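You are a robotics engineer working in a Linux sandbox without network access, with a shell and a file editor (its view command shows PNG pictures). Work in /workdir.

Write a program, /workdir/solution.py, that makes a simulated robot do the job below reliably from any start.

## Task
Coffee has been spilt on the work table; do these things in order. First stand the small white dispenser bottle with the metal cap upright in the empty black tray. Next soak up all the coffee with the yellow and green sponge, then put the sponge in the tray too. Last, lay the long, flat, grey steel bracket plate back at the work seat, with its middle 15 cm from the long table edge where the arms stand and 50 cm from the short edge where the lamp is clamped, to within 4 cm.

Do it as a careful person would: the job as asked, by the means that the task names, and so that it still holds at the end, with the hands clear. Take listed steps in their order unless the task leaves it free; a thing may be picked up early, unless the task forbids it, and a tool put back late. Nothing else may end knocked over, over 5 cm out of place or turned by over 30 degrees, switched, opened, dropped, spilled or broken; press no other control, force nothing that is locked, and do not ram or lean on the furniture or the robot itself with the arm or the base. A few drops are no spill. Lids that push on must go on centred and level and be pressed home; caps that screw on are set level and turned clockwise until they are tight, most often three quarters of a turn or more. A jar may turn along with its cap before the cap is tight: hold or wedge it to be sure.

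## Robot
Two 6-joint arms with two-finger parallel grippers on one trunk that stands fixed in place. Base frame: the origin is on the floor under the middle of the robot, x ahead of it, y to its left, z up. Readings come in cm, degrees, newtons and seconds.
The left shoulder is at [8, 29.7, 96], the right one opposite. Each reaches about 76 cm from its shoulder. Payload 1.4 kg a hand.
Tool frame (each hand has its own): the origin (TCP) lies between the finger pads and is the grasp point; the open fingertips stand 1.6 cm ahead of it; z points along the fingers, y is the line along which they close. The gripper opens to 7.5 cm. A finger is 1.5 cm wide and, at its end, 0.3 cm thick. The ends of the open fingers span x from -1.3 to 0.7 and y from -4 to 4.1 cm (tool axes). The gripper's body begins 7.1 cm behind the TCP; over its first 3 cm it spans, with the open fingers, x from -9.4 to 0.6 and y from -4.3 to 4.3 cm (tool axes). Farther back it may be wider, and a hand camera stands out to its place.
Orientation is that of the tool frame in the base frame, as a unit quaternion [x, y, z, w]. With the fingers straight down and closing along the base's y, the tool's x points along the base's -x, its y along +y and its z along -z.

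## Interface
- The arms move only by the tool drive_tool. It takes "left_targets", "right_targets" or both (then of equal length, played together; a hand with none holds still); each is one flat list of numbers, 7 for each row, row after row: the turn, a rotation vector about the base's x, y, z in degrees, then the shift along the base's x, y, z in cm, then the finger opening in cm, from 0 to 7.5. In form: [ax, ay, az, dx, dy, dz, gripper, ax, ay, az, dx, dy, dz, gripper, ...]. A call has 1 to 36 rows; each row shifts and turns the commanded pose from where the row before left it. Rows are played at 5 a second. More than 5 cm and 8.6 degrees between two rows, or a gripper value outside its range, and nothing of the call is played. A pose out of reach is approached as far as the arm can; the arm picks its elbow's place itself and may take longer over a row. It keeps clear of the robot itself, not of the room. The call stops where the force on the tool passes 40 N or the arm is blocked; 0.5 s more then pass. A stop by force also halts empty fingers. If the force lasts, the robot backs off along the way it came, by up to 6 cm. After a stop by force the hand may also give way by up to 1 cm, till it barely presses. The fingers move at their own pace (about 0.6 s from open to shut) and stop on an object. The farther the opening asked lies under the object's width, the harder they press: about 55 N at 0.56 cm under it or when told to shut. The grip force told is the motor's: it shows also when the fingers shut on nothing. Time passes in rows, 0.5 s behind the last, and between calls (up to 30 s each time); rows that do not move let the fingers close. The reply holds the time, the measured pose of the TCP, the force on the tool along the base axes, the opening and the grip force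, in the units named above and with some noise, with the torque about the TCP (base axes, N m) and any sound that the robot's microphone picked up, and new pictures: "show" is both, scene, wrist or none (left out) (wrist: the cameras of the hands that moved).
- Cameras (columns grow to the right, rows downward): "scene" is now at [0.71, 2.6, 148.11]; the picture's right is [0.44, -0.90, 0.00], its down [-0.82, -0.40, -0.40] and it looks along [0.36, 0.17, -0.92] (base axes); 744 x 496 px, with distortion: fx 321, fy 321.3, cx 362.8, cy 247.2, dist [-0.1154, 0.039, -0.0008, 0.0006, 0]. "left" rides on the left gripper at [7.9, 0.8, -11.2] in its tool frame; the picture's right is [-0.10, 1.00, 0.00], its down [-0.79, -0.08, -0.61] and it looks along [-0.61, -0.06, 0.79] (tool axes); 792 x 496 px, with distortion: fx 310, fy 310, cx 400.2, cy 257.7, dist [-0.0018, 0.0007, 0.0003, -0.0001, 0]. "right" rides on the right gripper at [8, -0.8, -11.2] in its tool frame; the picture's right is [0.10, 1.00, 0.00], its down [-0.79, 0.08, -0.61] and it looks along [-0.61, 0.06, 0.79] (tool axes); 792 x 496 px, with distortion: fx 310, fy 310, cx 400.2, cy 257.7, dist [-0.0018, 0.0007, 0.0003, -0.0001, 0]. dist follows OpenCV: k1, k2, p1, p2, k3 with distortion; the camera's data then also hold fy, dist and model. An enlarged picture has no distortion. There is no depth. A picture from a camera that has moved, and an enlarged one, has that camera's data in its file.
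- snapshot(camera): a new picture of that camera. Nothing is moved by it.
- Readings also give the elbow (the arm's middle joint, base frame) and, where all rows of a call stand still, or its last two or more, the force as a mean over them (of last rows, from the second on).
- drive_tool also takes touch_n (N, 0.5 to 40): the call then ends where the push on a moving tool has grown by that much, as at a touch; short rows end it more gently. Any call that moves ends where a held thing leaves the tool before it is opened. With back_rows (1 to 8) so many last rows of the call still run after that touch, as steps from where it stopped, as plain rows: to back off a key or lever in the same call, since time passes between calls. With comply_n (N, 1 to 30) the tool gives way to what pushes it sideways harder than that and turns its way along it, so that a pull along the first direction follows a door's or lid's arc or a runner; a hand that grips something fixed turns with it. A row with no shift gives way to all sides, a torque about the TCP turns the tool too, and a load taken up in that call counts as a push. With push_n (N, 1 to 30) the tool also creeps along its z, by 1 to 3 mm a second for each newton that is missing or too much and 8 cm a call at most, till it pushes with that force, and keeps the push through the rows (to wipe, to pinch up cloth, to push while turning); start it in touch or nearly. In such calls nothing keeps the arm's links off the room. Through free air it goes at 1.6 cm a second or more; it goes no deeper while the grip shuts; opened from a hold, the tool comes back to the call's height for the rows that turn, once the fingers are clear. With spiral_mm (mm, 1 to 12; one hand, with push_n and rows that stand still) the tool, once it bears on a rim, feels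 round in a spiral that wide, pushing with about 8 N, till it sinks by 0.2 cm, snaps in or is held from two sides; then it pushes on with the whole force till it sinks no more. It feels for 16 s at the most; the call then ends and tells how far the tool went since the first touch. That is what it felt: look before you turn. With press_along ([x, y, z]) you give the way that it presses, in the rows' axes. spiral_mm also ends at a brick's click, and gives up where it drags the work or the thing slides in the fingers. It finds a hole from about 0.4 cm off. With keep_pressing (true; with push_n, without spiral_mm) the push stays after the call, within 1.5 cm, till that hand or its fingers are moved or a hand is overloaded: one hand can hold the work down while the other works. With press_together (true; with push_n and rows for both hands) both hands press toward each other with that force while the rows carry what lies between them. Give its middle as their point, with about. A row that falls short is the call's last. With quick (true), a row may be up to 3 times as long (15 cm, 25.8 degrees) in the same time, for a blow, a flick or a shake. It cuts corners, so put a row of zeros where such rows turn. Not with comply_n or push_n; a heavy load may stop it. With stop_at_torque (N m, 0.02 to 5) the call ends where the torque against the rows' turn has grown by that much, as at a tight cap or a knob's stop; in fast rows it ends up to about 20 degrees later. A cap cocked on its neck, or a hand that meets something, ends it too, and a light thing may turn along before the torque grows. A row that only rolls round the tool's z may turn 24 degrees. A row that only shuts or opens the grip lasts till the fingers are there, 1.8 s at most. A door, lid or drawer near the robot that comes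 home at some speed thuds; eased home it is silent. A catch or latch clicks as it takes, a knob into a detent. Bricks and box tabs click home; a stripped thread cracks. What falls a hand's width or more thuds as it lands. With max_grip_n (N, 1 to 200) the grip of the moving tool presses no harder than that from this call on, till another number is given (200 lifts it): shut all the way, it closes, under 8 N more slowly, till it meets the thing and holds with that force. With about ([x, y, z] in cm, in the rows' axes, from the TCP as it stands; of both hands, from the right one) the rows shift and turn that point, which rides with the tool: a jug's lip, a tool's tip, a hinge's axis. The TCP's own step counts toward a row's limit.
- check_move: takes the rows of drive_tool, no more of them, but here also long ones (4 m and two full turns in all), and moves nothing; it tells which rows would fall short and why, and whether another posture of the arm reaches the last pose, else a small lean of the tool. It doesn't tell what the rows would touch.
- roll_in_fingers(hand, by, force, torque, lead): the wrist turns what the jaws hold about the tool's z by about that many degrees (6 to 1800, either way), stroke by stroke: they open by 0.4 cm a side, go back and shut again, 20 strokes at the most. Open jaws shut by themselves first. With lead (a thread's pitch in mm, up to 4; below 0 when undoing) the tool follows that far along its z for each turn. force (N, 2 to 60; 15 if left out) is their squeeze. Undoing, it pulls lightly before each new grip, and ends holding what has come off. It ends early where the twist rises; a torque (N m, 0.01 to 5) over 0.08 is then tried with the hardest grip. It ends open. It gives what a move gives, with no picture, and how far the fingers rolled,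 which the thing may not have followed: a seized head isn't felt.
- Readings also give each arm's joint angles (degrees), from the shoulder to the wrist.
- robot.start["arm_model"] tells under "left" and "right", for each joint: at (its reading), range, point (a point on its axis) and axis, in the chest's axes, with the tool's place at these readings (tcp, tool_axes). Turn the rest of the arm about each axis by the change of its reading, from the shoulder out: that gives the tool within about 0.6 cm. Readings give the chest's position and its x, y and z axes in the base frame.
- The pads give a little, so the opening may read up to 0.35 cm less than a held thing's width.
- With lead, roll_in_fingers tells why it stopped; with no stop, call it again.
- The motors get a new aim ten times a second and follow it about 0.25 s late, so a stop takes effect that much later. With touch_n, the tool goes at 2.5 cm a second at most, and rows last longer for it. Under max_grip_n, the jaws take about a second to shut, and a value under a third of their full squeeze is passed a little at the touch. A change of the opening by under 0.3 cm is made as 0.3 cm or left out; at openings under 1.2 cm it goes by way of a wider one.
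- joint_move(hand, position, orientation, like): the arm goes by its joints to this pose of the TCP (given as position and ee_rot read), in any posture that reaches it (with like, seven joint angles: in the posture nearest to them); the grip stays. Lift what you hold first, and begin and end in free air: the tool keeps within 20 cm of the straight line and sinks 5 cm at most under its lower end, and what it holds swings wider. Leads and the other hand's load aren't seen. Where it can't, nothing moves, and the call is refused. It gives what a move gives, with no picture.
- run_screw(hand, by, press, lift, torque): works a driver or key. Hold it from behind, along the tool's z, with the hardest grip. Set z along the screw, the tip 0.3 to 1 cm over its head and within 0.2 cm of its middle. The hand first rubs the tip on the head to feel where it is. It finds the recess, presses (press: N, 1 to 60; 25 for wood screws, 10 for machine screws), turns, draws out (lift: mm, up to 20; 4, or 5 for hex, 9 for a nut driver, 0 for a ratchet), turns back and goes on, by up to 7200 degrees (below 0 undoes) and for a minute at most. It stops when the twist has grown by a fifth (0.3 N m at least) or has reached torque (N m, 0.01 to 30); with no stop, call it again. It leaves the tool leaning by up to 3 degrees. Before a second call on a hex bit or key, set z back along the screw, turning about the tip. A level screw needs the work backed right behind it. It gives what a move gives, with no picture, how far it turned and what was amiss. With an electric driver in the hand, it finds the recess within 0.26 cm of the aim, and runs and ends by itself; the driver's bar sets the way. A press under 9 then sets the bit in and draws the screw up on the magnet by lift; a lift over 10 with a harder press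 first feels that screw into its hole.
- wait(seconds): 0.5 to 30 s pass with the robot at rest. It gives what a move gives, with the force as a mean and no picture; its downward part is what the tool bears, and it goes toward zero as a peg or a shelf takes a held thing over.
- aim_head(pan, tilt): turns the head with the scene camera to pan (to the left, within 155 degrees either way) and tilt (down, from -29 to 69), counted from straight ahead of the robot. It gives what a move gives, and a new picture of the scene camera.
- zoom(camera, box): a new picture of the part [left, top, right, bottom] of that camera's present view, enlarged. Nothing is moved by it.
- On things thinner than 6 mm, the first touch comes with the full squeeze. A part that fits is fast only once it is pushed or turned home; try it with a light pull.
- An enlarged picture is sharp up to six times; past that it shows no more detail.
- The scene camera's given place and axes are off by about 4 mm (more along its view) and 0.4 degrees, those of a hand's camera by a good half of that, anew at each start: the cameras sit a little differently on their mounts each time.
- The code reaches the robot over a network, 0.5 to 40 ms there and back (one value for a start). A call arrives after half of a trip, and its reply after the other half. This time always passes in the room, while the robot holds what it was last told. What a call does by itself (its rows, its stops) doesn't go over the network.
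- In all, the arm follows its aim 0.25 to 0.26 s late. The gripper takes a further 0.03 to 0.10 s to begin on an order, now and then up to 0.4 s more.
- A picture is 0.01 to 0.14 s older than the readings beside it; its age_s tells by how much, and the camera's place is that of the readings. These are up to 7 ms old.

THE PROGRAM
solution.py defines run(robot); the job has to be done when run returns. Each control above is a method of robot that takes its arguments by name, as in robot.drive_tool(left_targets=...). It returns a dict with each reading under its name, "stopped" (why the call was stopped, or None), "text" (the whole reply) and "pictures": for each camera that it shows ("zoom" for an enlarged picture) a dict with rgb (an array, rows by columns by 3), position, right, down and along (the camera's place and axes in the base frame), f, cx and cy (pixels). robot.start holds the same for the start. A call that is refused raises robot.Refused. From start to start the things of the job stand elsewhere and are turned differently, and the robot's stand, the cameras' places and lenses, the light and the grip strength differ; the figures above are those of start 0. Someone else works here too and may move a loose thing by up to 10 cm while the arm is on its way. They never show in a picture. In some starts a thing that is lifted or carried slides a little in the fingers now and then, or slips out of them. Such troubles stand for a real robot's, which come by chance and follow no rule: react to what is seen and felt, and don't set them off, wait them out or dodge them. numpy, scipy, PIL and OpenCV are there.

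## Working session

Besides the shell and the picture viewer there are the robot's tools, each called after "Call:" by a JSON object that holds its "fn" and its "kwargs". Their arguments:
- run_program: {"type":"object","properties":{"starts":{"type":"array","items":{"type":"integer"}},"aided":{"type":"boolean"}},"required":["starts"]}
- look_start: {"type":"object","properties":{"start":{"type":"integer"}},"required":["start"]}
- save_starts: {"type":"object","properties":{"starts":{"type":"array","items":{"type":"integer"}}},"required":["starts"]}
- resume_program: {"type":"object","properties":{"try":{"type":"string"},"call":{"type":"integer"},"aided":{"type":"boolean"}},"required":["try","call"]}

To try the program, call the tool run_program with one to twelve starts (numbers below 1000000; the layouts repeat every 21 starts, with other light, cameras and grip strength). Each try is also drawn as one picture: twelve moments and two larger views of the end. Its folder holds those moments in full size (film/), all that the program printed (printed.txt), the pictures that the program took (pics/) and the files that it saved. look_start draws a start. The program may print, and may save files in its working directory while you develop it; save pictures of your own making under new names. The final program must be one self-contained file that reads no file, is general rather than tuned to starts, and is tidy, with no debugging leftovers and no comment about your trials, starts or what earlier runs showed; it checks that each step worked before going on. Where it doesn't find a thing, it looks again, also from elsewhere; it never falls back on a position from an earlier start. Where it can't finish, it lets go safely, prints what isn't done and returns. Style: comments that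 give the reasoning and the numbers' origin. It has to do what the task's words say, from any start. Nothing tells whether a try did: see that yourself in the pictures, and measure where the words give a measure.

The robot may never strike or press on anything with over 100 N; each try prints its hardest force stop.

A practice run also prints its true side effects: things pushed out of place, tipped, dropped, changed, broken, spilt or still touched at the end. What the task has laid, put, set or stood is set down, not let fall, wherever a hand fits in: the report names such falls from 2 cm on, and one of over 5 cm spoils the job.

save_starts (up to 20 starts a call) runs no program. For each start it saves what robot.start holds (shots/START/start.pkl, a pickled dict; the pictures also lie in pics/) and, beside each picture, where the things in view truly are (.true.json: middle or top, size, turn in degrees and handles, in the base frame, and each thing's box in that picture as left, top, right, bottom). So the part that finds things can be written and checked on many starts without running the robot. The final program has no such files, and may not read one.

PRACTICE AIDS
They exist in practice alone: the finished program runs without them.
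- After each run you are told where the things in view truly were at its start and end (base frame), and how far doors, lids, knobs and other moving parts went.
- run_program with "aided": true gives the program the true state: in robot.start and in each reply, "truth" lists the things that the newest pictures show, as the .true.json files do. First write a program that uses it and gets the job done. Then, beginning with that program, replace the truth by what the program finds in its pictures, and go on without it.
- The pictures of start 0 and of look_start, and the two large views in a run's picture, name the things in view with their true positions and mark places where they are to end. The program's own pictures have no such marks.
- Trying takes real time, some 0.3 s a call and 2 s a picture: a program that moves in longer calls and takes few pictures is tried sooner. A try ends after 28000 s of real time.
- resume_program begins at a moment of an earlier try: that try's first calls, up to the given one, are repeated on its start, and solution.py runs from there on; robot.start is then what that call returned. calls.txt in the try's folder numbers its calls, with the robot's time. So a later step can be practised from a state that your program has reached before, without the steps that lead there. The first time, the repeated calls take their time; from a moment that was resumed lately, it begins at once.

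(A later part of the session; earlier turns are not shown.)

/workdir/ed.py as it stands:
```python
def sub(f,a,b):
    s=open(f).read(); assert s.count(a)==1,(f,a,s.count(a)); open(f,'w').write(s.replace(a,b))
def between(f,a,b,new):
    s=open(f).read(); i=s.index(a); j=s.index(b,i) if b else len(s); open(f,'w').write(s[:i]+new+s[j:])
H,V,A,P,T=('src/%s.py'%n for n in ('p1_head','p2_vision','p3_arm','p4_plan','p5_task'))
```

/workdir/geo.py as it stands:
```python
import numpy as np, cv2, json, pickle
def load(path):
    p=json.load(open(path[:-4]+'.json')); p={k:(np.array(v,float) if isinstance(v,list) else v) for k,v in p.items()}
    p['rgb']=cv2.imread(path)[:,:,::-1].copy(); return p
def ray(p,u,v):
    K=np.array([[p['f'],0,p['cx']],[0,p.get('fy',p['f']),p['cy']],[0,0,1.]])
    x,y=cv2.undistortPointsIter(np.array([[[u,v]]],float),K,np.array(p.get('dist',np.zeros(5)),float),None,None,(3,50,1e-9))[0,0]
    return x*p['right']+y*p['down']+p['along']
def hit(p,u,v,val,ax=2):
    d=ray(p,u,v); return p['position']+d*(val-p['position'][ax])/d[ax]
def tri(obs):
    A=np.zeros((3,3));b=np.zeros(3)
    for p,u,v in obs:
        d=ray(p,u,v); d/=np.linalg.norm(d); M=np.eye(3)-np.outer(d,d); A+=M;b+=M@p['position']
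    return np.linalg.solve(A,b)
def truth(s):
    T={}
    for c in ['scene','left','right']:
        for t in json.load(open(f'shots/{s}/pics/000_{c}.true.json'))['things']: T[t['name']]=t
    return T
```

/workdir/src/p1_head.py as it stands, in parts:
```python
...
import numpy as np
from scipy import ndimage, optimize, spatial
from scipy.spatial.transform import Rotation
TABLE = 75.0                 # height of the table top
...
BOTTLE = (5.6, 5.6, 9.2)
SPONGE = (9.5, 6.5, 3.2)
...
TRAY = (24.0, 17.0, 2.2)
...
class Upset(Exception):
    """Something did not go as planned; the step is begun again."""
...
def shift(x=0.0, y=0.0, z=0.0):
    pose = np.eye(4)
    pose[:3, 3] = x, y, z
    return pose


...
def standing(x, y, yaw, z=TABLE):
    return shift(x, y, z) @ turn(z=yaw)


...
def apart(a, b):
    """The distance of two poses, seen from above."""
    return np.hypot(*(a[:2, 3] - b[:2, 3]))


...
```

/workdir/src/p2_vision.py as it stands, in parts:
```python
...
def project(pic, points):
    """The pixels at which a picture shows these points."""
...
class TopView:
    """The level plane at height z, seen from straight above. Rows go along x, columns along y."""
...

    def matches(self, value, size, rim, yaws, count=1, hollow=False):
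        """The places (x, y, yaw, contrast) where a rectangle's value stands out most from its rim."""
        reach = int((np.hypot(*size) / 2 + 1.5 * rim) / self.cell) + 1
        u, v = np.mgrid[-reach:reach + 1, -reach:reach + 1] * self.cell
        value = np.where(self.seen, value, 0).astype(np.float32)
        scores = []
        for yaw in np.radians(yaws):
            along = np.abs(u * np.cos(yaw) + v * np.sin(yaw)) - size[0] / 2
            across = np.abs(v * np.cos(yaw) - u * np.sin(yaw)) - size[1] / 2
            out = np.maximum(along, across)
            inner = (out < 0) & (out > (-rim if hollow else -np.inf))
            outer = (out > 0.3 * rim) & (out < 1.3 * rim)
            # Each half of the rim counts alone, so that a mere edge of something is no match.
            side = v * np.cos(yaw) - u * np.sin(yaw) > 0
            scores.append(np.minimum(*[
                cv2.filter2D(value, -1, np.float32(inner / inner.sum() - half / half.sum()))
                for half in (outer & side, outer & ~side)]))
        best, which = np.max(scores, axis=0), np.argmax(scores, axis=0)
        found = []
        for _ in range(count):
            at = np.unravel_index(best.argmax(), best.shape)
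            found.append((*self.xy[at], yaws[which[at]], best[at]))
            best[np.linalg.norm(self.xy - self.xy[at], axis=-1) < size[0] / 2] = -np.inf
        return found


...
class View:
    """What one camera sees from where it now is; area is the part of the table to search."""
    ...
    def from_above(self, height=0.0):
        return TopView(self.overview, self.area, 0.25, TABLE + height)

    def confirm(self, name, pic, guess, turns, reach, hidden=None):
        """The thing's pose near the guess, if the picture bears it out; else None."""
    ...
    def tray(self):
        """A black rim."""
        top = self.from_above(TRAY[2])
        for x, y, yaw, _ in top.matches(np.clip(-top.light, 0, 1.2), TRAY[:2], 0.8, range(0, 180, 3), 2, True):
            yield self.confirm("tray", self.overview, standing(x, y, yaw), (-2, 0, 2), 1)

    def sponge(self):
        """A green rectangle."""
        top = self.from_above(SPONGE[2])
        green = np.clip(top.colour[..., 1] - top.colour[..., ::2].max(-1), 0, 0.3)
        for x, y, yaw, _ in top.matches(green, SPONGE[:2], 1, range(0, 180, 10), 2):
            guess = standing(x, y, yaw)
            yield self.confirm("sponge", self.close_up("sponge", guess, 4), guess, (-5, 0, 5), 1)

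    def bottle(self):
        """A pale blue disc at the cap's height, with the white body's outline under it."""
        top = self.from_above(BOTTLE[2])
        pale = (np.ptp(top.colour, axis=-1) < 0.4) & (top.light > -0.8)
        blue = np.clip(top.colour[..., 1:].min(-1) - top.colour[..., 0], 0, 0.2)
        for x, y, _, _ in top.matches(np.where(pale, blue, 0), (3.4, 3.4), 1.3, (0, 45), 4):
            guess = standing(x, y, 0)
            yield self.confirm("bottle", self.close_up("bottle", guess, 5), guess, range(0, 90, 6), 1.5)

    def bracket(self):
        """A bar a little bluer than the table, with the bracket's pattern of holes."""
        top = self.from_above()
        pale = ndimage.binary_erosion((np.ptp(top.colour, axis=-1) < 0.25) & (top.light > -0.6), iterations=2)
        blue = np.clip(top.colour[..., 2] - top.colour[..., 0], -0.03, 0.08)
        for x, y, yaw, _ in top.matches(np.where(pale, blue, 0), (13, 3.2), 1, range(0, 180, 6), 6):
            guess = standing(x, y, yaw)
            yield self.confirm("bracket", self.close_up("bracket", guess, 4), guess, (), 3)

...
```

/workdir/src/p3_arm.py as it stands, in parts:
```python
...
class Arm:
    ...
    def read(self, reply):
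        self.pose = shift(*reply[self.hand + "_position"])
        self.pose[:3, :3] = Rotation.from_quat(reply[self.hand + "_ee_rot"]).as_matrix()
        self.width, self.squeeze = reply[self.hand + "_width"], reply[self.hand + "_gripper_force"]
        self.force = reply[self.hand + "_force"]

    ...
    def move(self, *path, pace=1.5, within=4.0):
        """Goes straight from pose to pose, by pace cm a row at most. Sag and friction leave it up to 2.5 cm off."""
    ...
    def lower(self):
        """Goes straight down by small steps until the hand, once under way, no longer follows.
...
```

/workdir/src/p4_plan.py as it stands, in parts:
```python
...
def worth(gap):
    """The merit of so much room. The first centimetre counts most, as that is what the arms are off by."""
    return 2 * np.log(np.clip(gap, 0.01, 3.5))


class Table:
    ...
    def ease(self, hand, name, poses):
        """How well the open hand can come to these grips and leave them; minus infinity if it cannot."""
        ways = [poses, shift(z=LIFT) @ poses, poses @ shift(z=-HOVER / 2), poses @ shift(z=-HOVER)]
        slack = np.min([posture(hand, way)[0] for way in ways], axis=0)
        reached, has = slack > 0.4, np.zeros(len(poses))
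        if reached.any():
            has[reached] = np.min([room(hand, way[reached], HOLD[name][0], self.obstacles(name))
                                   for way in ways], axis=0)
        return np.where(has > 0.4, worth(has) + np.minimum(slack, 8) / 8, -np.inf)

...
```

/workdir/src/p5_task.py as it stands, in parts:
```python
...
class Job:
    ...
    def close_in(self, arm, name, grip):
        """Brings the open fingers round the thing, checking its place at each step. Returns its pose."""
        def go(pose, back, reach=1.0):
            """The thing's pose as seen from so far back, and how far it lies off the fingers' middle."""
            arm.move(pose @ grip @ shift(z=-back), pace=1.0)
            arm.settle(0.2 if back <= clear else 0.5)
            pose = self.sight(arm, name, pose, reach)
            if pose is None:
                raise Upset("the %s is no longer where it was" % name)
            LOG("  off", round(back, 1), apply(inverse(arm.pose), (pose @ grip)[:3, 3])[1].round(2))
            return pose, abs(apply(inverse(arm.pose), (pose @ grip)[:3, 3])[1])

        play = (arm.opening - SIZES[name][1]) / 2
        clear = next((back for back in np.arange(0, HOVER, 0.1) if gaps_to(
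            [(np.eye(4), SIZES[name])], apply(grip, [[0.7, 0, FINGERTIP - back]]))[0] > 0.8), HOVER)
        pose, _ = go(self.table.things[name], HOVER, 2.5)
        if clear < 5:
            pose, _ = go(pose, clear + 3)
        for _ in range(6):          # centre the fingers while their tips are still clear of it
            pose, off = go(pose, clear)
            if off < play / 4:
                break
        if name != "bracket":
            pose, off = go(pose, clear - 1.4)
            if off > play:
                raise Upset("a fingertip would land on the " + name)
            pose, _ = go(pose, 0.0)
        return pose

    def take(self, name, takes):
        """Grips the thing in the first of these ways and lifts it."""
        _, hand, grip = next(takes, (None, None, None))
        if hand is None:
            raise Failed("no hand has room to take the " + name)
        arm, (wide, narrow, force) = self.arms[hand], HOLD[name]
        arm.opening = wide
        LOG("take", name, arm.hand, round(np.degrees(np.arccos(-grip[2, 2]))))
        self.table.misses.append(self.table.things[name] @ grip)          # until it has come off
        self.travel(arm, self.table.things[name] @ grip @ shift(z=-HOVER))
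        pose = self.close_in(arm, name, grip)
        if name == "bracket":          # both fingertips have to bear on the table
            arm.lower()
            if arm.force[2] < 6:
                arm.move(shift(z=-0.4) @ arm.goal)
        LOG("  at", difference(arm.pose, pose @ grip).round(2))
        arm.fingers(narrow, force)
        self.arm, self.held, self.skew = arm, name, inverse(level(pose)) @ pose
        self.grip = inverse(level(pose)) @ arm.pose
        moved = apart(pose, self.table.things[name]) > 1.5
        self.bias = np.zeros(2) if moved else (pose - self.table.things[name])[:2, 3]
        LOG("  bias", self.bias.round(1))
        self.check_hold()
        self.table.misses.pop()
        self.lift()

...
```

```bash
cd /workdir && python3 - <<'E'
from ed import *
sub(T,'''            arm.lower()
            if arm.force[2] < 6:
                arm.move(shift(z=-0.4) @ arm.goal)
''','''            arm.lower()
            for _ in range(4):          # friction can pass for the touch, but it reads 4 N at most
                if arm.force[2] < 5:
                    arm.move(shift(z=-0.4) @ arm.goal)
''')
sub(P,'''        return np.where(has > 0.4, worth(has) + np.minimum(slack, 8) / 8, -np.inf)''','''        return np.where(has > 0.4, worth(has) + np.log(np.clip(slack, 0.01, 8)), -np.inf)''')
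sub(T,'''            pose, _ = go(pose, 0.0)
        return pose
''','''            pose, _ = go(pose, 0.0)
            if apart(arm.pose, pose @ grip) > 1.8:          # the pads would be on the bottle's rounded corners
                raise Upset("the fingers do not get round the " + name)
        return pose
''')
E
cat t_disp.py; cat disp1.txt | grep -i fail | cut -c1-200
```

```text
from t_plan import *
rng=np.random.default_rng(int(sys.argv[1]))
for s in range(21):
    for name in sys.argv[2:]:
        J=setup(s); B=J.table
        for _ in range(100):
            a=rng.uniform(0,2*np.pi); r=rng.uniform(6,10); p=shift(r*np.cos(a),r*np.sin(a))@B.things[name]; pts=apply(p,skin(SIZES[name]))
            if gaps_to([STAND,*B.obstacles(name),(B.things['tray'],TRAY)],pts).min()>1 and pts[:,0].min()>B.near and pts[:,1].min()>B.right and spatial.KDTree(B.spill).query(pts)[0].min()>1: break
        B.things[name]=p
        print(s,name,p[:2,3].round(0),whole(J),flush=True)
1 sponge [64. 40.] bot l45 3.5/3.2/2.4 111 5s|sponge FAIL Failed('no take') | bra l10 3.0/3.7/3.9 111 0s|
11 bottle [ 65. -25.] bottle FAIL Failed('no take') | W18,1.00 spo l45 1.2/1.8/2.9 1311 6s|bra r30 4.3/4.3/3.5 333 3s|
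11 sponge [65. 39.] bot r45 3.8/3.3/1.8 313 4s|sponge FAIL Failed('no take') | bra r30 4.3/4.3/3.5 333 3s|
14 bottle [ 61. -28.] bottle FAIL Failed('no take') | W27,1.00 spo l35 3.8/3.4/2.9 1111 14s|bra r0 4.9/1.9/14.2 313 1s|
14 bottle [ 65. -30.] bottle FAIL Failed('no take') | W27,1.00 spo l35 3.8/3.4/2.9 1111 13s|bra r0 4.9/1.9/14.2 313 1s|
```

```bash
cd /workdir && python3 - <<'E'
import glob,re,numpy as np
n=0
for d in sorted(glob.glob('runs/01[0-9]_*')):
    try: L=open(d+'/log.txt').read().splitlines()
    except: continue
    n+=1; last={}; o=[]; placed=set()
    for l in L:
        m=re.match(r'found (\w+) \[(.*)\] (-?\d+)',l)
        if l.startswith('carry'): last.pop(l.split()[1],None)
        if m:
            p=np.array([float(x) for x in m[2].split()][:2])
            if m[1] in last and np.linalg.norm(p-last[m[1]][0])>2.5: o.append(f'{m[1]} {last[m[1]][0]}->{p} {np.linalg.norm(p-last[m[1]][0]):.1f} yaw {last[m[1]][1]}->{m[3]}')
            last[m[1]]=(p,m[3])
    if o: print(d[5:],int(d.split('start')[1])%21,o)
print(n)
E
```

```text
011_start18 18 ['sponge [49.5 36.3]->[50.8 39. ] 3.0 yaw 149->159', 'sponge [50.8 39. ]->[47.2 36.9] 4.2 yaw 159->73', 'sponge [47.2 37. ]->[37.2 42.2] 11.3 yaw 73->-1', 'sponge [37.1 42.2]->[47.1 36.3] 11.6 yaw -3->73']
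013_start4 4 ['bottle [ 53.6 -14.8]->[ 45.7 -11.6] 8.5 yaw 42->41']
014_start18 18 ['tray [52.1 15. ]->[54.1 17.3] 3.0 yaw 12->1']
014_start7 7 ['bottle [ 46.6 -25.9]->[ 51.2 -22.8] 5.5 yaw 6->8']
016_start52 10 ['bottle [ 47.9 -22.6]->[ 57.1 -21.7] 9.2 yaw 15->16']
016_start54 12 ['bottle [ 56.6 -21. ]->[ 51.3 -19.4] 5.5 yaw 67->67']
017_start116 11 ['bottle [ 62.  -15.3]->[ 65.3 -10.1] 6.2 yaw 17->23', 'bottle [54.1  8.6]->[ 51.1 -32.4] 41.1 yaw 68->20', 'bottle [ 51.1 -32.4]->[53.1  6.7] 39.2 yaw 20->72']
017_start123 18 ['bottle [39.1 -1. ]->[43.4 -9.5] 9.5 yaw -5->-5']
019_start137 11 ['bracket [47.4 -7.7]->[39.3 -6.8] 8.1 yaw 17->25']
35
```

```bash
cd /workdir && grep -n -B6 -A3 "found bottle \[ 51.1" runs/017_start116/log.txt | cut -c1-100; echo; cat runs/01[5679]_*/log.txt | awk '/fit bottle scene/{v=$4; getline n; if (n ~ /found bottle/) print "ok",v; else {print "no",v; if (n ~ /fit bottle scene/) {split(n,a," "); print "nx",a[4]}}}' | sort | uniq -c | awk '{printf "%s:%s x%s, ",$2,$3,$1}'; echo; for t in tray sponge; do cat runs/01[679]_*/log.txt | grep "fit $t scene" | awk '{print $4}' | sort -n | uniq -c | awk '{printf "%s x%s, ",$2,$1}'; echo; done
```

```text
138-  fit bottle scene 0.3
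139-  fit bottle scene 0.35
140-    . l 16 [ 46.4  19.2 111.9] [-0.3  0.3  0.3 -0.2  0.1 -0.1] 7.49 [1.3, -0.6, 0.8]
141-  fit bottle left 0.25
142-  fit bottle left 0.35
143-  fit bottle left 0.61
144:found bottle [ 51.1 -32.4  76. ] 20
145-    . l 16 [34.6 60.6 95.2] [ 0.2 -0.5 -0.4  0.  -0.1  0.2] 7.49 [-7.8, -7.4, -2.5]
146-take sponge left 40
147-    . l 16 [58.6 40.  84.7] [ 0.4 -0.1  0.5  0.   0.2  0.4] 7.49 [-12.7, -6.3, -0.5]

no:0.14 x1, no:0.15 x3, no:0.16 x4, no:0.17 x3, no:0.18 x7, no:0.19 x5, no:0.2 x6, no:0.21 x2, no:0.22 x6, no:0.23 x5, no:0.24 x3, no:0.25 x8, no:0.27 x6, no:0.28 x7, no:0.29 x9, no:0.3 x5, no:0.31 x7, no:0.32 x6, no:0.33 x5, no:0.34 x3, no:0.35 x3, no:0.36 x7, no:0.37 x3, no:0.38 x1, no:0.39 x5, no:0.4 x3, no:0.41 x3, no:0.5 x1, no:0.51 x1, no:0.52 x1, no:0.53 x1, no:0.55 x2, no:0.56 x1, no:0.57 x3, no:0.58 x1, no:0.59 x1, nx:0.12 x1, nx:0.14 x1, nx:0.16 x4, nx:0.17 x6, nx:0.18 x8, nx:0.19 x5, nx:0.2 x9, nx:0.21 x5, nx:0.22 x6, nx:0.23 x3, nx:0.24 x3, nx:0.25 x2, nx:0.26 x6, nx:0.27 x8, nx:0.28 x3, nx:0.29 x5, nx:0.3 x4, nx:0.31 x5, nx:0.32 x7, nx:0.33 x6, nx:0.34 x8, nx:0.35 x3, nx:0.36 x5, nx:0.37 x3, nx:0.38 x5, nx:0.39 x3, nx:0.44 x1, nx:0.52 x1, nx:0.56 x1, nx:0.59 x1, nx:0.76 x1, nx:0.81 x1, nx:0.82 x1, nx:0.83 x2, nx:0.85 x1, nx:0.89 x1, nx:0.92 x2, nx:0.94 x1, ok:0.7 x1, ok:0.74 x3, ok:0.75 x4, ok:0.76 x6, ok:0.77 x1, ok:0.78 x4, ok:0.79 x13, ok:0.8 x15, ok:0.81 x5, ok:0.82 x9, ok:0.83 x11, ok:0.84 x10, ok:0.85 x12, ok:0.86 x11, ok:0.87 x5, ok:0.88 x6, ok:0.89 x6, ok:0.9 x7, ok:0.91 x9, ok:0.92 x4, ok:0.93 x9, ok:0.94 x9, ok:0.95 x3, 
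0.59 x1, 0.62 x1, 0.63 x1, 0.64 x8, 0.65 x4, 0.67 x2, 0.68 x2, 0.7 x4, 0.71 x8, 0.72 x7, 0.73 x14, 0.74 x9, 0.75 x4, 0.76 x4, 0.77 x5, 0.78 x13, 0.79 x3, 0.8 x2, 0.81 x1, 0.82 x12, 0.83 x14, 0.84 x4, 0.85 x9, 0.86 x5, 0.87 x16, 0.88 x5, 0.89 x19, 0.9 x9, 0.91 x1, 0.92 x6, 0.93 x1, 0.94 x3, 0.95 x6, 0.96 x1, 
0.78 x4, 0.79 x3, 0.8 x3, 0.81 x1, 0.83 x2, 0.84 x2, 0.85 x1, 0.89 x2, 0.91 x14, 0.92 x9, 0.93 x11, 0.94 x17, 0.95 x22, 0.96 x32, 0.97 x13, 0.98 x21, 0.99 x7, 
```

```bash
cd /workdir && for d in runs/01[679]_*; do echo -n "$(basename $d) L$(( ${d##*start} % 21 )): "; awk '/^take/{printf "T%s ",substr($2,1,2)} /^found bottle/{printf "ok "; f=0} /fit bottle (scene)/{printf "%s,",substr($4,2)} /fit bottle (left|right)/{ if (last ~ /^found|scene/ || h) {printf "H%s,",substr($4,2)} } {if ($0 !~ /^    \./) last=$0}' $d/log.txt | cut -c1-230; echo; done | grep -v '^$'
```

```text
016_start48 L6: .88,ok Tbo .86,ok .87,ok Tsp .86,ok Tsp .86,ok Tsp .86,ok Tsp .84,ok Tsp .87,ok Tsp .85,ok Tsp .86,ok Tsp 
016_start52 L10: .92,ok Tbo .91,ok Tbo .57,.36,.56,.56,.55,.34,.53,.23,.52,.52,.31,.3,H.31,ok .57,.38,.58,.59,.55,.34,.59,.22,.5,.32,.51,.31,H.32,ok Tsp .28,.32,.28,.18,.25,.18,.34,.26,.22,.24,.85,ok .29,.29,.3,.31,.24,.17,.25,.19,.21,.32,.86,ok T
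016_start53 L11: .88,ok Tbo .41,.38,.39,.38,.37,.37,.36,.38,.34,.39,.39,.39,H.49,ok .4,.36,.41,.37,.36,.37,.34,.39,.39,.3,.39,.44,H.0,ok Tsp .31,.19,.25,.28,.25,.22,.23,.23,.3,.17,.41,.36,H.0,ok .27,.27,.19,.16,.24,.21,.25,.23,.38,.17,.29,.25,H.0,
016_start54 L12: .93,ok Tbo .92,ok Tbo .95,ok .94,ok Tsp .95,ok .94,ok Tbr .95,ok .94,ok 
016_start56 L14: .92,ok Tbo .92,ok .91,ok Tsp .89,ok .91,ok Tbr .88,ok .88,ok 
016_start62 L20: .9,ok Tbo .9,ok Tbo .89,ok Tbo .89,ok Tbo .89,ok Tbo .89,ok Tbo .9,ok Tbo .4,.92,ok .4,.92,ok Tsp .94,ok .94,ok Tbr .94,ok .94,ok 
017_start104 L20: .78,ok Tbo .76,ok .74,ok Tsp .74,ok .75,ok Tbr .75,ok Tbr .75,ok .76,ok 
017_start108 L3: .9,ok Tbo .83,ok .82,ok Tsp .83,ok Tsp .83,ok Tsp .8,ok .8,ok Tbr .8,ok .8,ok 
017_start110 L5: .8,ok Tbo .8,ok .8,ok Tsp .79,ok .8,ok Tbr .82,ok Tbr .79,ok Tbr .79,ok Tbr .8,ok Tbr .8,ok Tbr .81,ok Tbr .79,ok Tbr 
017_start111 L6: .89,ok Tbo .8,ok .81,ok Tsp .79,ok .8,ok Tbr .79,ok .8,ok 
017_start112 L7: .81,ok Tbo .77,ok .76,ok Tsp .76,ok .74,ok Tbr .75,ok .76,ok 
017_start116 L11: .83,ok Tbo .79,ok Tbo .31,.33,.32,.35,.33,.29,.32,.33,.29,.27,.36,.32,H.26,ok .31,.33,.3,.36,.32,.32,.36,.32,.36,.34,.3,.35,H.25,ok Tsp .29,.27,.27,.28,.14,.26,.22,.2,.36,.21,.18,.27,H.29,ok .28,.27,.18,.12,.15,.28,.22,.2,.27,.19,
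017_start117 L12: .83,ok Tbo .82,ok Tbo .7,ok .82,ok Tsp .8,ok .79,ok Tbr .79,ok .8,ok 
017_start123 L18: .88,ok Tbo .79,ok Tbo .85,ok .84,ok Tsp .85,ok .86,ok Tbr .85,ok .84,ok 
019_start129 L3: .88,ok Tbo .84,ok .83,ok Tsp .83,ok .83,ok Tbr .82,ok Tbr .83,ok .82,ok 
019_start131 L5: .84,ok Tbo .85,ok .86,ok Tsp .85,ok .85,ok Tbr .85,ok .85,ok 
019_start137 L11: .83,ok Tbo .29,.32,.27,.31,.31,.26,.32,.31,.36,.24,.3,.83,ok .32,.27,.33,.34,.29,.34,.35,.3,.28,.33,.35,.83,ok Tsp .81,ok .82,ok Tbr .81,ok Tbr .82,ok .82,ok 
019_start138 L12: .85,ok Tbo .79,ok .79,ok Tsp .79,ok .78,ok Tbr .78,ok .78,ok 
019_start144 L18: .86,ok Tbo .84,ok .84,ok Tsp .84,ok .84,ok Tbr .83,ok .84,ok 
019_start146 L20: .76,ok Tbo .33,.36,.85,ok .33,.35,.35,.85,ok Tsp .21,.18,.18,.81,ok .19,.18,.17,.82,ok Tbr .17,.18,.18,.27,.15,.16,.2,.16,.2,.2,.2,.19,H.89,ok .17,.2,.16,.2,.16,.14,.2,.2,.19,.2,.18,.2,H.77,ok 
```

```bash
cd /workdir && cat > t_bot.py <<'E'
import glob,re,sys,pickle
from geo import *
exec(''.join(open(f'src/{f}.py').read() for f in ('p1_head','p2_vision')))
LOG=lambda *a:None
def overviews(d):
    """scene zooms that show the whole work area"""
    out=[]
    for f in sorted(glob.glob(d+'/pics/*_zoom.png'),key=lambda f:int(re.findall(r'(\d+)_zoom',f)[0])):
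        j=json.load(open(f[:-4]+'.json'))
        if j['position'][2]>140 and j['f']<900: out.append(f)
    return out
if __name__=='__main__':
    ims=[]
    for d,c in (('runs/019_start146',(54.5,10.1)),('runs/016_start53',None),('runs/017_start116',(53.5,7)),('runs/016_start52',None),('runs/019_start137',(56.3,5.5))):
        fs=overviews(d); p0=load(fs[0]); fs=[f for f in fs if np.allclose(load(f)['along'],p0['along'],atol=1e-3)]
        p=load(fs[-1] if '137' not in d else fs[2])
        if c is None: c=[float(x) for x in re.findall(r'found bottle \[(.*)\]',open(d+'/log.txt').read())[-1].split()[:2]]
        uv=project(p,[[*c,80]])[0].astype(int); im=p['rgb'][max(uv[1]-70,0):uv[1]+70,uv[0]-70:uv[0]+70,::-1]
        top=TopView(p,(c[0]-12,c[0]+12,c[1]-12,c[1]+12),0.25,TABLE+9.2)
        blue=top.colour[...,1:].min(-1)-top.colour[...,0]
        ims.append(np.vstack([cv2.resize(im,(280,280),interpolation=cv2.INTER_CUBIC),cv2.resize(cv2.applyColorMap(np.uint8(np.clip(blue[::-1,::-1]/0.2,0,1)*255),cv2.COLORMAP_INFERNO),(280,280)),cv2.resize(cv2.applyColorMap(np.uint8(np.clip(top.light[::-1,::-1]/1.5+0.9,0,1)*255),cv2.COLORMAP_INFERNO),(280,280))]))
    cv2.imwrite('v/a.png',np.hstack(ims))
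E
python3 t_bot.py
```

```text
(no output)
```

View /workdir/v/a.png

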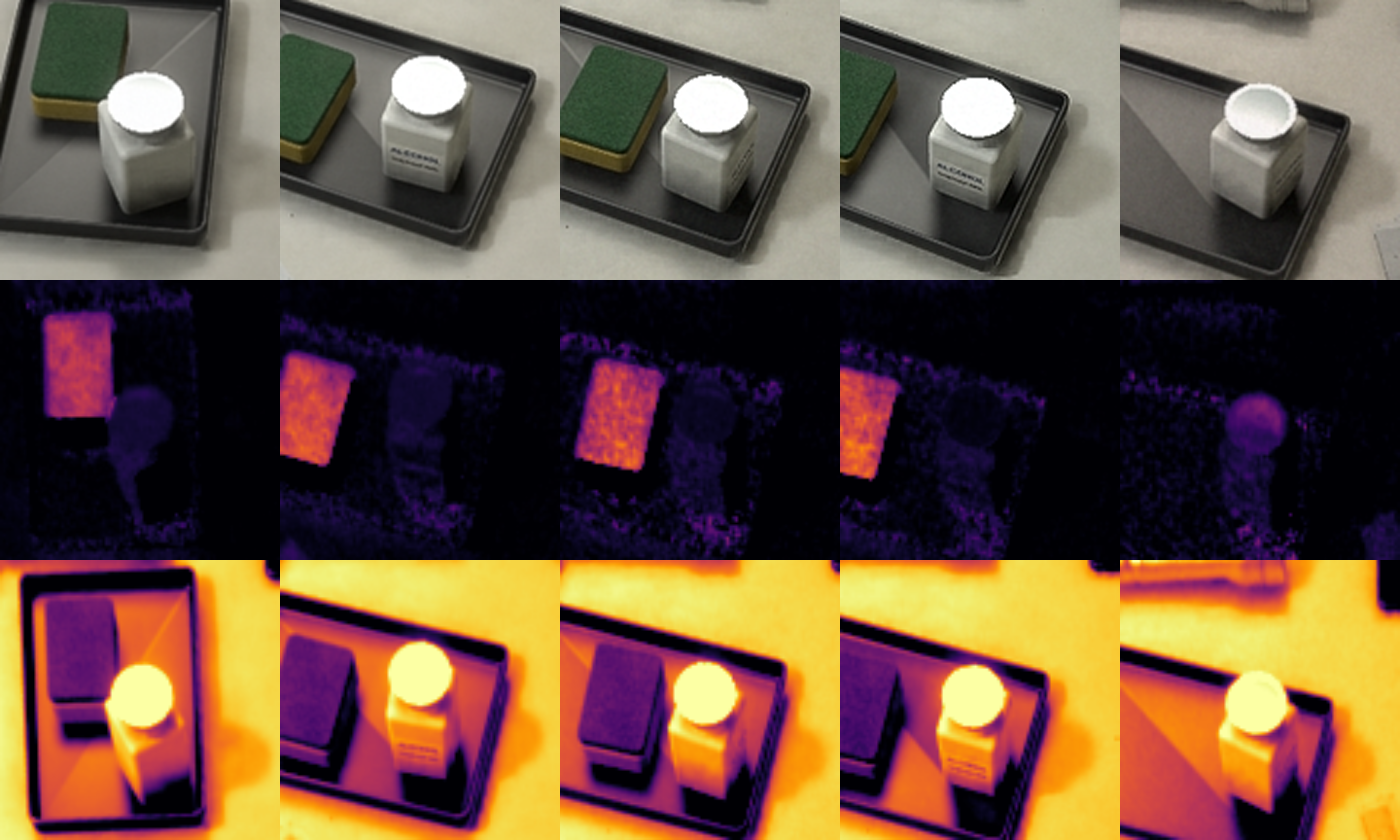

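```bash
cd /workdir && cat > t_ring.py <<'E'
from t_bot import *
def rings(top,radii,count,g0=0.04):
    gx,gy=(cv2.Sobel(top.colour,cv2.CV_32F,*o,scale=1/8/top.cell) for o in ((0,1),(1,0)))
    w=((gx+1j*gy)**2).sum(-1); w=top.seen*w/(abs(w)+g0**2)
    u,v=np.mgrid[-12:13,-12:13]*top.cell; z=u+1j*v+1e-9
    k=((abs(z)>radii[0])&(abs(z)<radii[1]))*(z/abs(z))**2; k/=abs(k).sum()
    best=cv2.filter2D(np.float32(w.real),-1,np.float32(k.real))+cv2.filter2D(np.float32(w.imag),-1,np.float32(k.imag))
    out=[]
    for _ in range(count):
        at=np.unravel_index(best.argmax(),best.shape); out.append((*top.xy[at],best[at])); best[np.linalg.norm(top.xy-top.xy[at],axis=-1)<2.5]=-9
    return np.array(out)
cases=[]
for d in sorted(glob.glob('runs/01[3-79]_*')):
    s=int(d.split('start')[-1]); T=truth(s%21); g=T['stained table front']['top']; area=(g[0]-13,78,g[1]-47,52)
    fs=overviews(d)
    if not fs or 'alcohol dispenser' not in T: continue
    p0=load(fs[0]); fs=[f for f in fs if np.allclose(json.load(open(f[:-4]+'.json'))['along'],p0['along'],atol=1e-3) and abs(json.load(open(f[:-4]+'.json'))['f']-p0['f'])<1]
    cases.append((d[5:]+'a',fs[0],area,T['alcohol dispenser']['centre'][:2]))
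    c=re.findall(r'found bottle \[(.*)\]',open(d+'/log.txt').read())
    cases.append((d[5:]+'z',fs[-1],area,[float(x) for x in c[-1].split()[:2]]))
tops=[TopView(load(f),area,0.25,TABLE+9.2) for _,f,area,_ in cases]
for radii,g0 in (((2.0,2.8),0.04),((2.0,2.8),0.1),((2.0,2.8),0.2),((2.2,2.8),0.1),((1.9,2.6),0.1)):
    R=[]
    for (n,f,area,c),top in zip(cases,tops):
        r=rings(top,radii,8,g0); dist=np.hypot(*(r[:,:2]-c).T); k=int(np.argmax(dist<2.2)) if (dist<2.2).any() else 9
        R.append((k,r[min(k,7),2],r[1 if k==0 else 0,2]))
        if k>0 and g0==0.1 and radii==(2.0,2.8): print(n,k,r[:k+1].round(2).tolist(),c)
    R=np.array(R); print(radii,g0,np.bincount(R[:,0].astype(int)),np.percentile(R[:,1],[0,10,50]).round(2),np.percentile(R[:,2],[50,90,100]).round(2))
E
python3 t_ring.py
```

```text
(2.0, 2.8) 0.04 [16 23 20  0  0  0  0  0  0  1] [0.49 0.84 0.91] [0.94 0.95 0.96]
013_start3a 1 [[58.25, 13.75, 0.92], [36.25, -26.0, 0.79]] [36.6, -26.4]
013_start3z 1 [[58.25, 13.75, 0.92], [50.25, -3.75, 0.91]] [50.0, -3.7]
013_start4a 2 [[64.5, 15.5, 0.9], [66.25, 46.5, 0.87], [54.0, -14.75, 0.82]] [54.6, -15.0]
013_start4z 2 [[64.25, 15.5, 0.91], [66.25, 46.75, 0.87], [53.5, 10.75, 0.8]] [53.2, 10.9]
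014_start4a 2 [[64.25, 15.5, 0.91], [66.25, 46.5, 0.86], [54.0, -14.75, 0.82]] [54.6, -15.0]
014_start7z 1 [[62.75, 11.75, 0.9], [53.0, -10.0, 0.86]] [52.2, -9.8]
015_start15a 1 [[62.75, 23.25, 0.91], [42.75, -13.0, 0.8]] [43.3, -13.1]
015_start15z 1 [[62.75, 23.25, 0.91], [55.5, 6.25, 0.83]] [55.2, 6.1]
015_start5a 1 [[58.75, 11.75, 0.9], [54.75, -24.25, 0.86]] [54.7, -24.9]
015_start5z 1 [[58.75, 11.75, 0.9], [48.25, -1.5, 0.89]] [48.0, -1.5]
015_start7z 1 [[62.75, 11.75, 0.9], [52.75, -8.75, 0.88]] [52.1, -8.6]
016_start48z 2 [[64.0, 8.0, 0.89], [62.5, 42.5, 0.84], [59.75, -14.25, 0.75]] [59.2, -14.1]
016_start52z 2 [[62.5, 21.25, 0.89], [61.25, 46.25, 0.85], [49.0, 4.75, 0.79]] [48.7, 4.4]
016_start53a 2 [[68.5, 21.75, 0.92], [67.25, 47.0, 0.87], [63.75, -16.0, 0.82]] [62.9, -16.0]
016_start53z 9 [[68.5, 21.75, 0.92], [67.25, 47.0, 0.86], [55.5, 6.75, 0.77], [33.25, 42.75, 0.6], [45.0, 43.0, 0.54], [68.0, 5.5, 0.49], [48.5, -26.75, 0.44], [49.5, 6.75, 0.44]] [53.3, 6.8]
016_start56a 1 [[69.75, 15.25, 0.91], [61.25, -21.25, 0.9]] [61.6, -21.3]
016_start56z 1 [[69.75, 15.25, 0.91], [59.25, 9.0, 0.9]] [59.1, 8.9]
016_start62a 1 [[67.0, 25.75, 0.91], [65.75, -8.5, 0.87]] [66.3, -8.3]
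016_start62z 1 [[67.0, 25.75, 0.91], [55.75, 10.0, 0.77]] [55.4, 10.0]
017_start104a 1 [[67.75, 26.75, 0.89], [66.5, -8.0, 0.87]] [66.3, -8.3]
017_start104z 1 [[67.75, 26.75, 0.9], [68.25, 15.0, 0.83]] [67.5, 14.8]
017_start108a 1 [[58.25, 13.25, 0.91], [36.25, -26.5, 0.8]] [36.6, -26.4]
017_start110a 1 [[60.0, 11.25, 0.87], [56.0, -25.25, 0.86]] [54.7, -24.9]
017_start111a 1 [[63.75, 8.75, 0.92], [40.75, -22.5, 0.89]] [40.4, -23.2]
017_start111z 2 [[63.75, 8.75, 0.91], [62.75, 43.0, 0.87], [57.25, -13.0, 0.82]] [56.9, -12.8]
017_start112z 2 [[64.0, 10.75, 0.91], [59.0, 42.5, 0.84], [54.25, -12.75, 0.78]] [53.4, -12.4]
017_start116a 2 [[67.5, 22.0, 0.9], [66.5, 47.25, 0.86], [62.5, -15.5, 0.81]] [62.9, -16.0]
017_start116z 2 [[67.5, 22.0, 0.91], [66.25, 47.5, 0.85], [54.0, 6.5, 0.79]] [53.3, 6.8]
019_start129a 1 [[58.5, 13.75, 0.89], [36.75, -26.25, 0.79]] [36.6, -26.4]
019_start131a 1 [[59.25, 11.75, 0.87], [55.0, -24.25, 0.84]] [54.7, -24.9]
019_start131z 1 [[59.25, 11.5, 0.88], [51.0, -1.0, 0.86]] [50.6, -1.0]
019_start137a 2 [[66.75, 21.25, 0.91], [65.75, 46.25, 0.88], [62.0, -15.5, 0.79]] [62.9, -16.0]
019_start137z 2 [[67.0, 21.5, 0.9], [65.75, 46.25, 0.87], [55.75, 5.75, 0.82]] [55.5, 5.6]
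019_start138a 1 [[66.75, 15.0, 0.93], [56.75, -21.0, 0.89]] [56.9, -20.5]
019_start138z 1 [[66.75, 15.0, 0.93], [57.75, -4.0, 0.91]] [57.2, -4.1]
019_start144z 1 [[63.75, 28.5, 0.9], [57.75, 16.75, 0.84]] [56.8, 16.4]
019_start146a 1 [[67.75, 25.75, 0.92], [66.25, -8.75, 0.87]] [66.3, -8.3]
019_start146z 1 [[67.75, 25.75, 0.92], [54.75, 9.75, 0.8]] [55.6, 9.8]
(2.0, 2.8) 0.1 [22 25 12  0  0  0  0  0  0  1] [0.44 0.79 0.88] [0.9  0.92 0.93]
(2.0, 2.8) 0.2 [28 21 10  0  0  0  0  0  0  1] [0.41 0.7  0.83] [0.84 0.86 0.87]
(2.2, 2.8) 0.1 [26 15 18  0  0  0  0  0  0  1] [0.47 0.78 0.89] [0.9  0.91 0.93]
(1.9, 2.6) 0.1 [28 22  8  2] [0.62 0.75 0.9 ] [0.91 0.93 0.94]
```

```bash
cd /workdir && python3 - <<'E'
from ed import *
sub(V,'''        best, which = np.max(scores, axis=0), np.argmax(scores, axis=0)
        found = []
        for _ in range(count):
            at = np.unravel_index(best.argmax(), best.shape)
            found.append((*self.xy[at], yaws[which[at]], best[at]))
            best[np.linalg.norm(self.xy - self.xy[at], axis=-1) < size[0] / 2] = -np.inf
        return found
''','''        return [standing(*self.xy[at], yaws[np.argmax([score[at] for score in scores])])
                for at in self.peaks(np.max(scores, axis=0), size[0] / 2, count)]

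    def circles(self, inner, outer, count):
        """The best places of a round edge between these radii that is at least half there."""
        gx, gy = (cv2.Sobel(self.colour, cv2.CV_32F, *order, scale=1 / 8 / self.cell) for order in ((0, 1), (1, 0)))
        # Squaring makes dark on light and light on dark alike. An edge counts from 10 % a cm on.
        edges = ((gx + 1j * gy) ** 2).sum(-1)
        edges = self.seen * edges / (abs(edges) + 0.1 ** 2)
        reach = int(outer / self.cell)
        u, v = np.mgrid[-reach:reach + 1, -reach:reach + 1] * self.cell
        ring = (np.hypot(u, v) > inner) & (np.hypot(u, v) < outer)
        score = signal.fftconvolve(edges, ring * np.exp(-2j * np.arctan2(v, u)), "same").real / ring.sum()
        return [standing(*self.xy[at], 0) for at in self.peaks(score, outer, count) if score[at] > 0.5]

    def peaks(self, score, spacing, count):
        for _ in range(count):
            at = np.unravel_index(score.argmax(), score.shape)
            yield at
            score = np.where(np.linalg.norm(self.xy - self.xy[at], axis=-1) < spacing, -np.inf, score)
''')
sub(V,'''    def matches(self, value, size, rim, yaws, count=1, hollow=False):
        """The places (x, y, yaw, contrast) where a rectangle's value stands out most from its rim."""''','''    def rectangles(self, value, size, rim, yaws, count, hollow=False):
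        """The poses of a rectangle at which its value stands out most from that of its rim."""''')
sub(V,'''        for x, y, yaw, _ in top.matches(np.clip(-top.light, 0, 1.2), TRAY[:2], 0.8, range(0, 180, 3), 2, True):
            yield self.confirm("tray", self.overview, standing(x, y, yaw), (-2, 0, 2), 1)
''','''        for guess in top.rectangles(np.clip(-top.light, 0, 1.2), TRAY[:2], 0.8, range(0, 180, 3), 2, True):
            yield self.confirm("tray", self.overview, guess, (-2, 0, 2), 1)
''')
sub(V,'''        for x, y, yaw, _ in top.matches(green, SPONGE[:2], 1, range(0, 180, 10), 2):
            guess = standing(x, y, yaw)
''','''        for guess in top.rectangles(green, SPONGE[:2], 1, range(0, 180, 10), 2):
''')
between(V,'''        """A pale blue disc at''','''            yield self.confirm("bottle"''','''        """A disc at the cap's height, with the body's outline under it. The metal may glare, so no colour is asked."""
        for guess in self.from_above(BOTTLE[2]).circles(2.0, 2.8, 5):
''')
sub(V,'''        for x, y, yaw, _ in top.matches(np.where(pale, blue, 0), (13, 3.2), 1, range(0, 180, 6), 6):
            guess = standing(x, y, yaw)
''','''        for guess in top.rectangles(np.where(pale, blue, 0), (13, 3.2), 1, range(0, 180, 6), 6):
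''')
sub(H,'from scipy import ndimage, optimize, spatial','from scipy import ndimage, optimize, signal, spatial')
E
cat > t_ring.py <<'E'
from t_bot import *
import time
class R:
    def __init__(s,p): s.p=p
    def zoom(s,camera,box):
        p=s.p; l,t,r,b=box; k=min(744/(r-l),496/(b-t)); M=np.array([[k,0,-k*l],[0,k,-k*t]])
        return {'pictures':{'zoom':{**p,'rgb':cv2.warpAffine(p['rgb'],M,(744,496),flags=cv2.INTER_CUBIC),'f':p['f']*k,'cx':(p['cx']-l)*k,'cy':(p['cy']-t)*k}}}
rank=[]; br=[]
for d in sorted(glob.glob('runs/01[3-79]_*')):
    s=int(d.split('start')[-1]); T=truth(s%21); g=T['stained table front']['top']; area=(g[0]-13,78,g[1]-47,52)
    fs=overviews(d)
    if not fs or 'alcohol dispenser' not in T: continue
    p0=load(fs[0]); fs=[f for f in fs if np.allclose(json.load(open(f[:-4]+'.json'))['along'],p0['along'],atol=1e-3) and abs(json.load(open(f[:-4]+'.json'))['f']-p0['f'])<1]
    log=open(d+'/log.txt').read()
    for f,i in ((fs[0],0),(fs[-1],-1)):
        v=View(None,'scene',load(f),area); v.overview=v.pic
        c=[float(x) for x in re.findall(r'found bottle \[(.*)\]',log)[i].split()[:2]]
        G=v.from_above(9.2).circles(2,2.8,5); dist=[np.hypot(*(q[:2,3]-c)) for q in G]; rank.append((int(np.argmin(dist)),round(min(dist),1),len(G)))
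        c=re.findall(r'found bracket \[(.*)\]',log)
        if c:
            c=[float(x) for x in c[i].split()[:2]]; got=[]
            v.close_up=lambda *a:None; v.confirm=lambda n,p,g,*a:g
            dist=[np.hypot(*(q[:2,3]-c)) for q in v.bracket()]; br.append((int(np.argmin(dist)),round(min(dist),1)))
rank=np.array(rank); print(np.bincount(rank[:,0].astype(int)),rank[:,1].max(),np.bincount(rank[:,2].astype(int))); br=np.array(br); print(np.bincount(br[:,0].astype(int)),np.sort(br[:,1])[-5:])
E
python3 t_ring.py; for d in runs/01[679]_*; do echo -n "${d##*start}:$(grep -c aim_head $d/calls.txt) "; done
```

```text
[22 25 13] 2.2 [ 0  0  0  0  6 54]
[51  7  2] [ 1.7  1.9 22.6 23.4 23.5]
48:2 52:19 53:19 54:2 56:2 62:2 104:2 108:2 110:2 111:2 112:2 116:19 117:2 123:2 129:2 131:2 137:8 138:2 144:2 146:7 
```

```bash
cd /workdir && sed -i 's/br.append((int(np.argmin(dist)),round(min(dist),1)))/br.append((int(np.argmin(dist)),round(min(dist),1))); (min(dist)>3 or np.argmin(dist)>1) and print(d,i,f[-12:],c,np.argmin(dist),min(dist))/' t_ring.py && python3 t_ring.py
```

```text
runs/015_start15 0 008_zoom.png [26.1, -16.9] 2 0.6184658438426501
runs/016_start52 -1 359_zoom.png [34.1, 14.8] 2 23.53959430406565
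runs/016_start53 -1 310_zoom.png [41.5, 16.2] 1 22.63630932815683
runs/019_start137 -1 075_zoom.png [38.6, 15.5] 1 23.38530521502766
[22 25 13] 2.2 [ 0  0  0  0  6 54]
[51  7  2] [ 1.7  1.9 22.6 23.4 23.5]
```

```bash
cd /workdir && python3 - <<'E'
import glob,re,numpy as np
R={}
for d in sorted(glob.glob('runs/01[679]_*')):
    L=open(d+'/log.txt').read().splitlines(); held=None; w=None
    for l in L:
        m=re.search(r'\] ([\d.]+) \[[^\]]*\]$',l)
        if l.startswith('take'): name=l.split()[1]
        if l.startswith('    .') and m:
            w=float(m[1])
            if held: W.append(w)
        if l.startswith('  bias') and w>1: held=name; W=[w]
        if held and (l.startswith('  lowered') or l.startswith('UPSET')): R.setdefault(held,[]).append((W[0],round(min(W)-W[0],2),round(max(W)-W[0],2))); held=None
for k,v in R.items(): print(k,' '.join('%.2f(%.2f,%.2f)'%x for x in v))
E
```

```text
bottle 5.58(0.00,0.00) 5.84(-0.07,0.00) 5.59(0.00,0.00) 5.60(0.00,0.00) 5.62(0.00,0.00) 5.74(-0.16,0.00) 5.59(0.00,0.00) 5.78(-0.01,0.00) 5.58(0.00,0.00) 5.59(0.00,0.00) 5.58(0.00,0.00) 5.61(0.00,0.00) 5.59(0.00,0.00) 5.59(0.00,0.00) 5.79(-0.03,0.00) 5.58(0.00,0.00) 5.59(0.00,0.00) 5.58(0.00,0.00) 5.59(0.00,0.00) 5.64(-0.08,0.00)
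sponge 4.16(-0.05,0.03) 4.13(-0.04,0.04) 4.15(-0.06,0.03) 3.91(-0.01,0.02) 3.95(-0.04,0.00) 4.12(-0.03,0.04) 4.14(-0.15,0.00) 4.06(-0.02,0.02) 4.13(-0.03,0.01) 3.94(-0.03,0.00) 4.14(-0.06,0.00) 4.14(-0.02,0.06) 4.04(-0.02,0.01) 4.12(0.00,0.00) 3.92(0.00,0.00) 4.11(-0.04,0.00) 4.17(-0.03,0.03) 3.99(-0.03,0.00) 4.10(0.00,0.04) 4.12(-0.03,0.04) 4.11(-0.02,0.03) 4.02(0.00,0.03)
bracket 3.60(0.00,0.00) 3.59(0.00,0.00) 3.59(0.00,0.00) 3.57(0.00,0.00) 3.60(0.00,0.00) 3.57(0.00,0.00) 3.59(0.00,0.00) 3.59(0.00,0.00) 3.58(0.00,0.00) 3.56(0.00,0.00) 3.59(0.00,0.00) 3.59(0.00,0.00) 3.60(0.00,0.00) 3.60(0.00,0.00) 3.57(0.00,0.00) 3.60(0.00,0.00) 3.59(0.00,0.00) 3.59(0.00,0.00)
```

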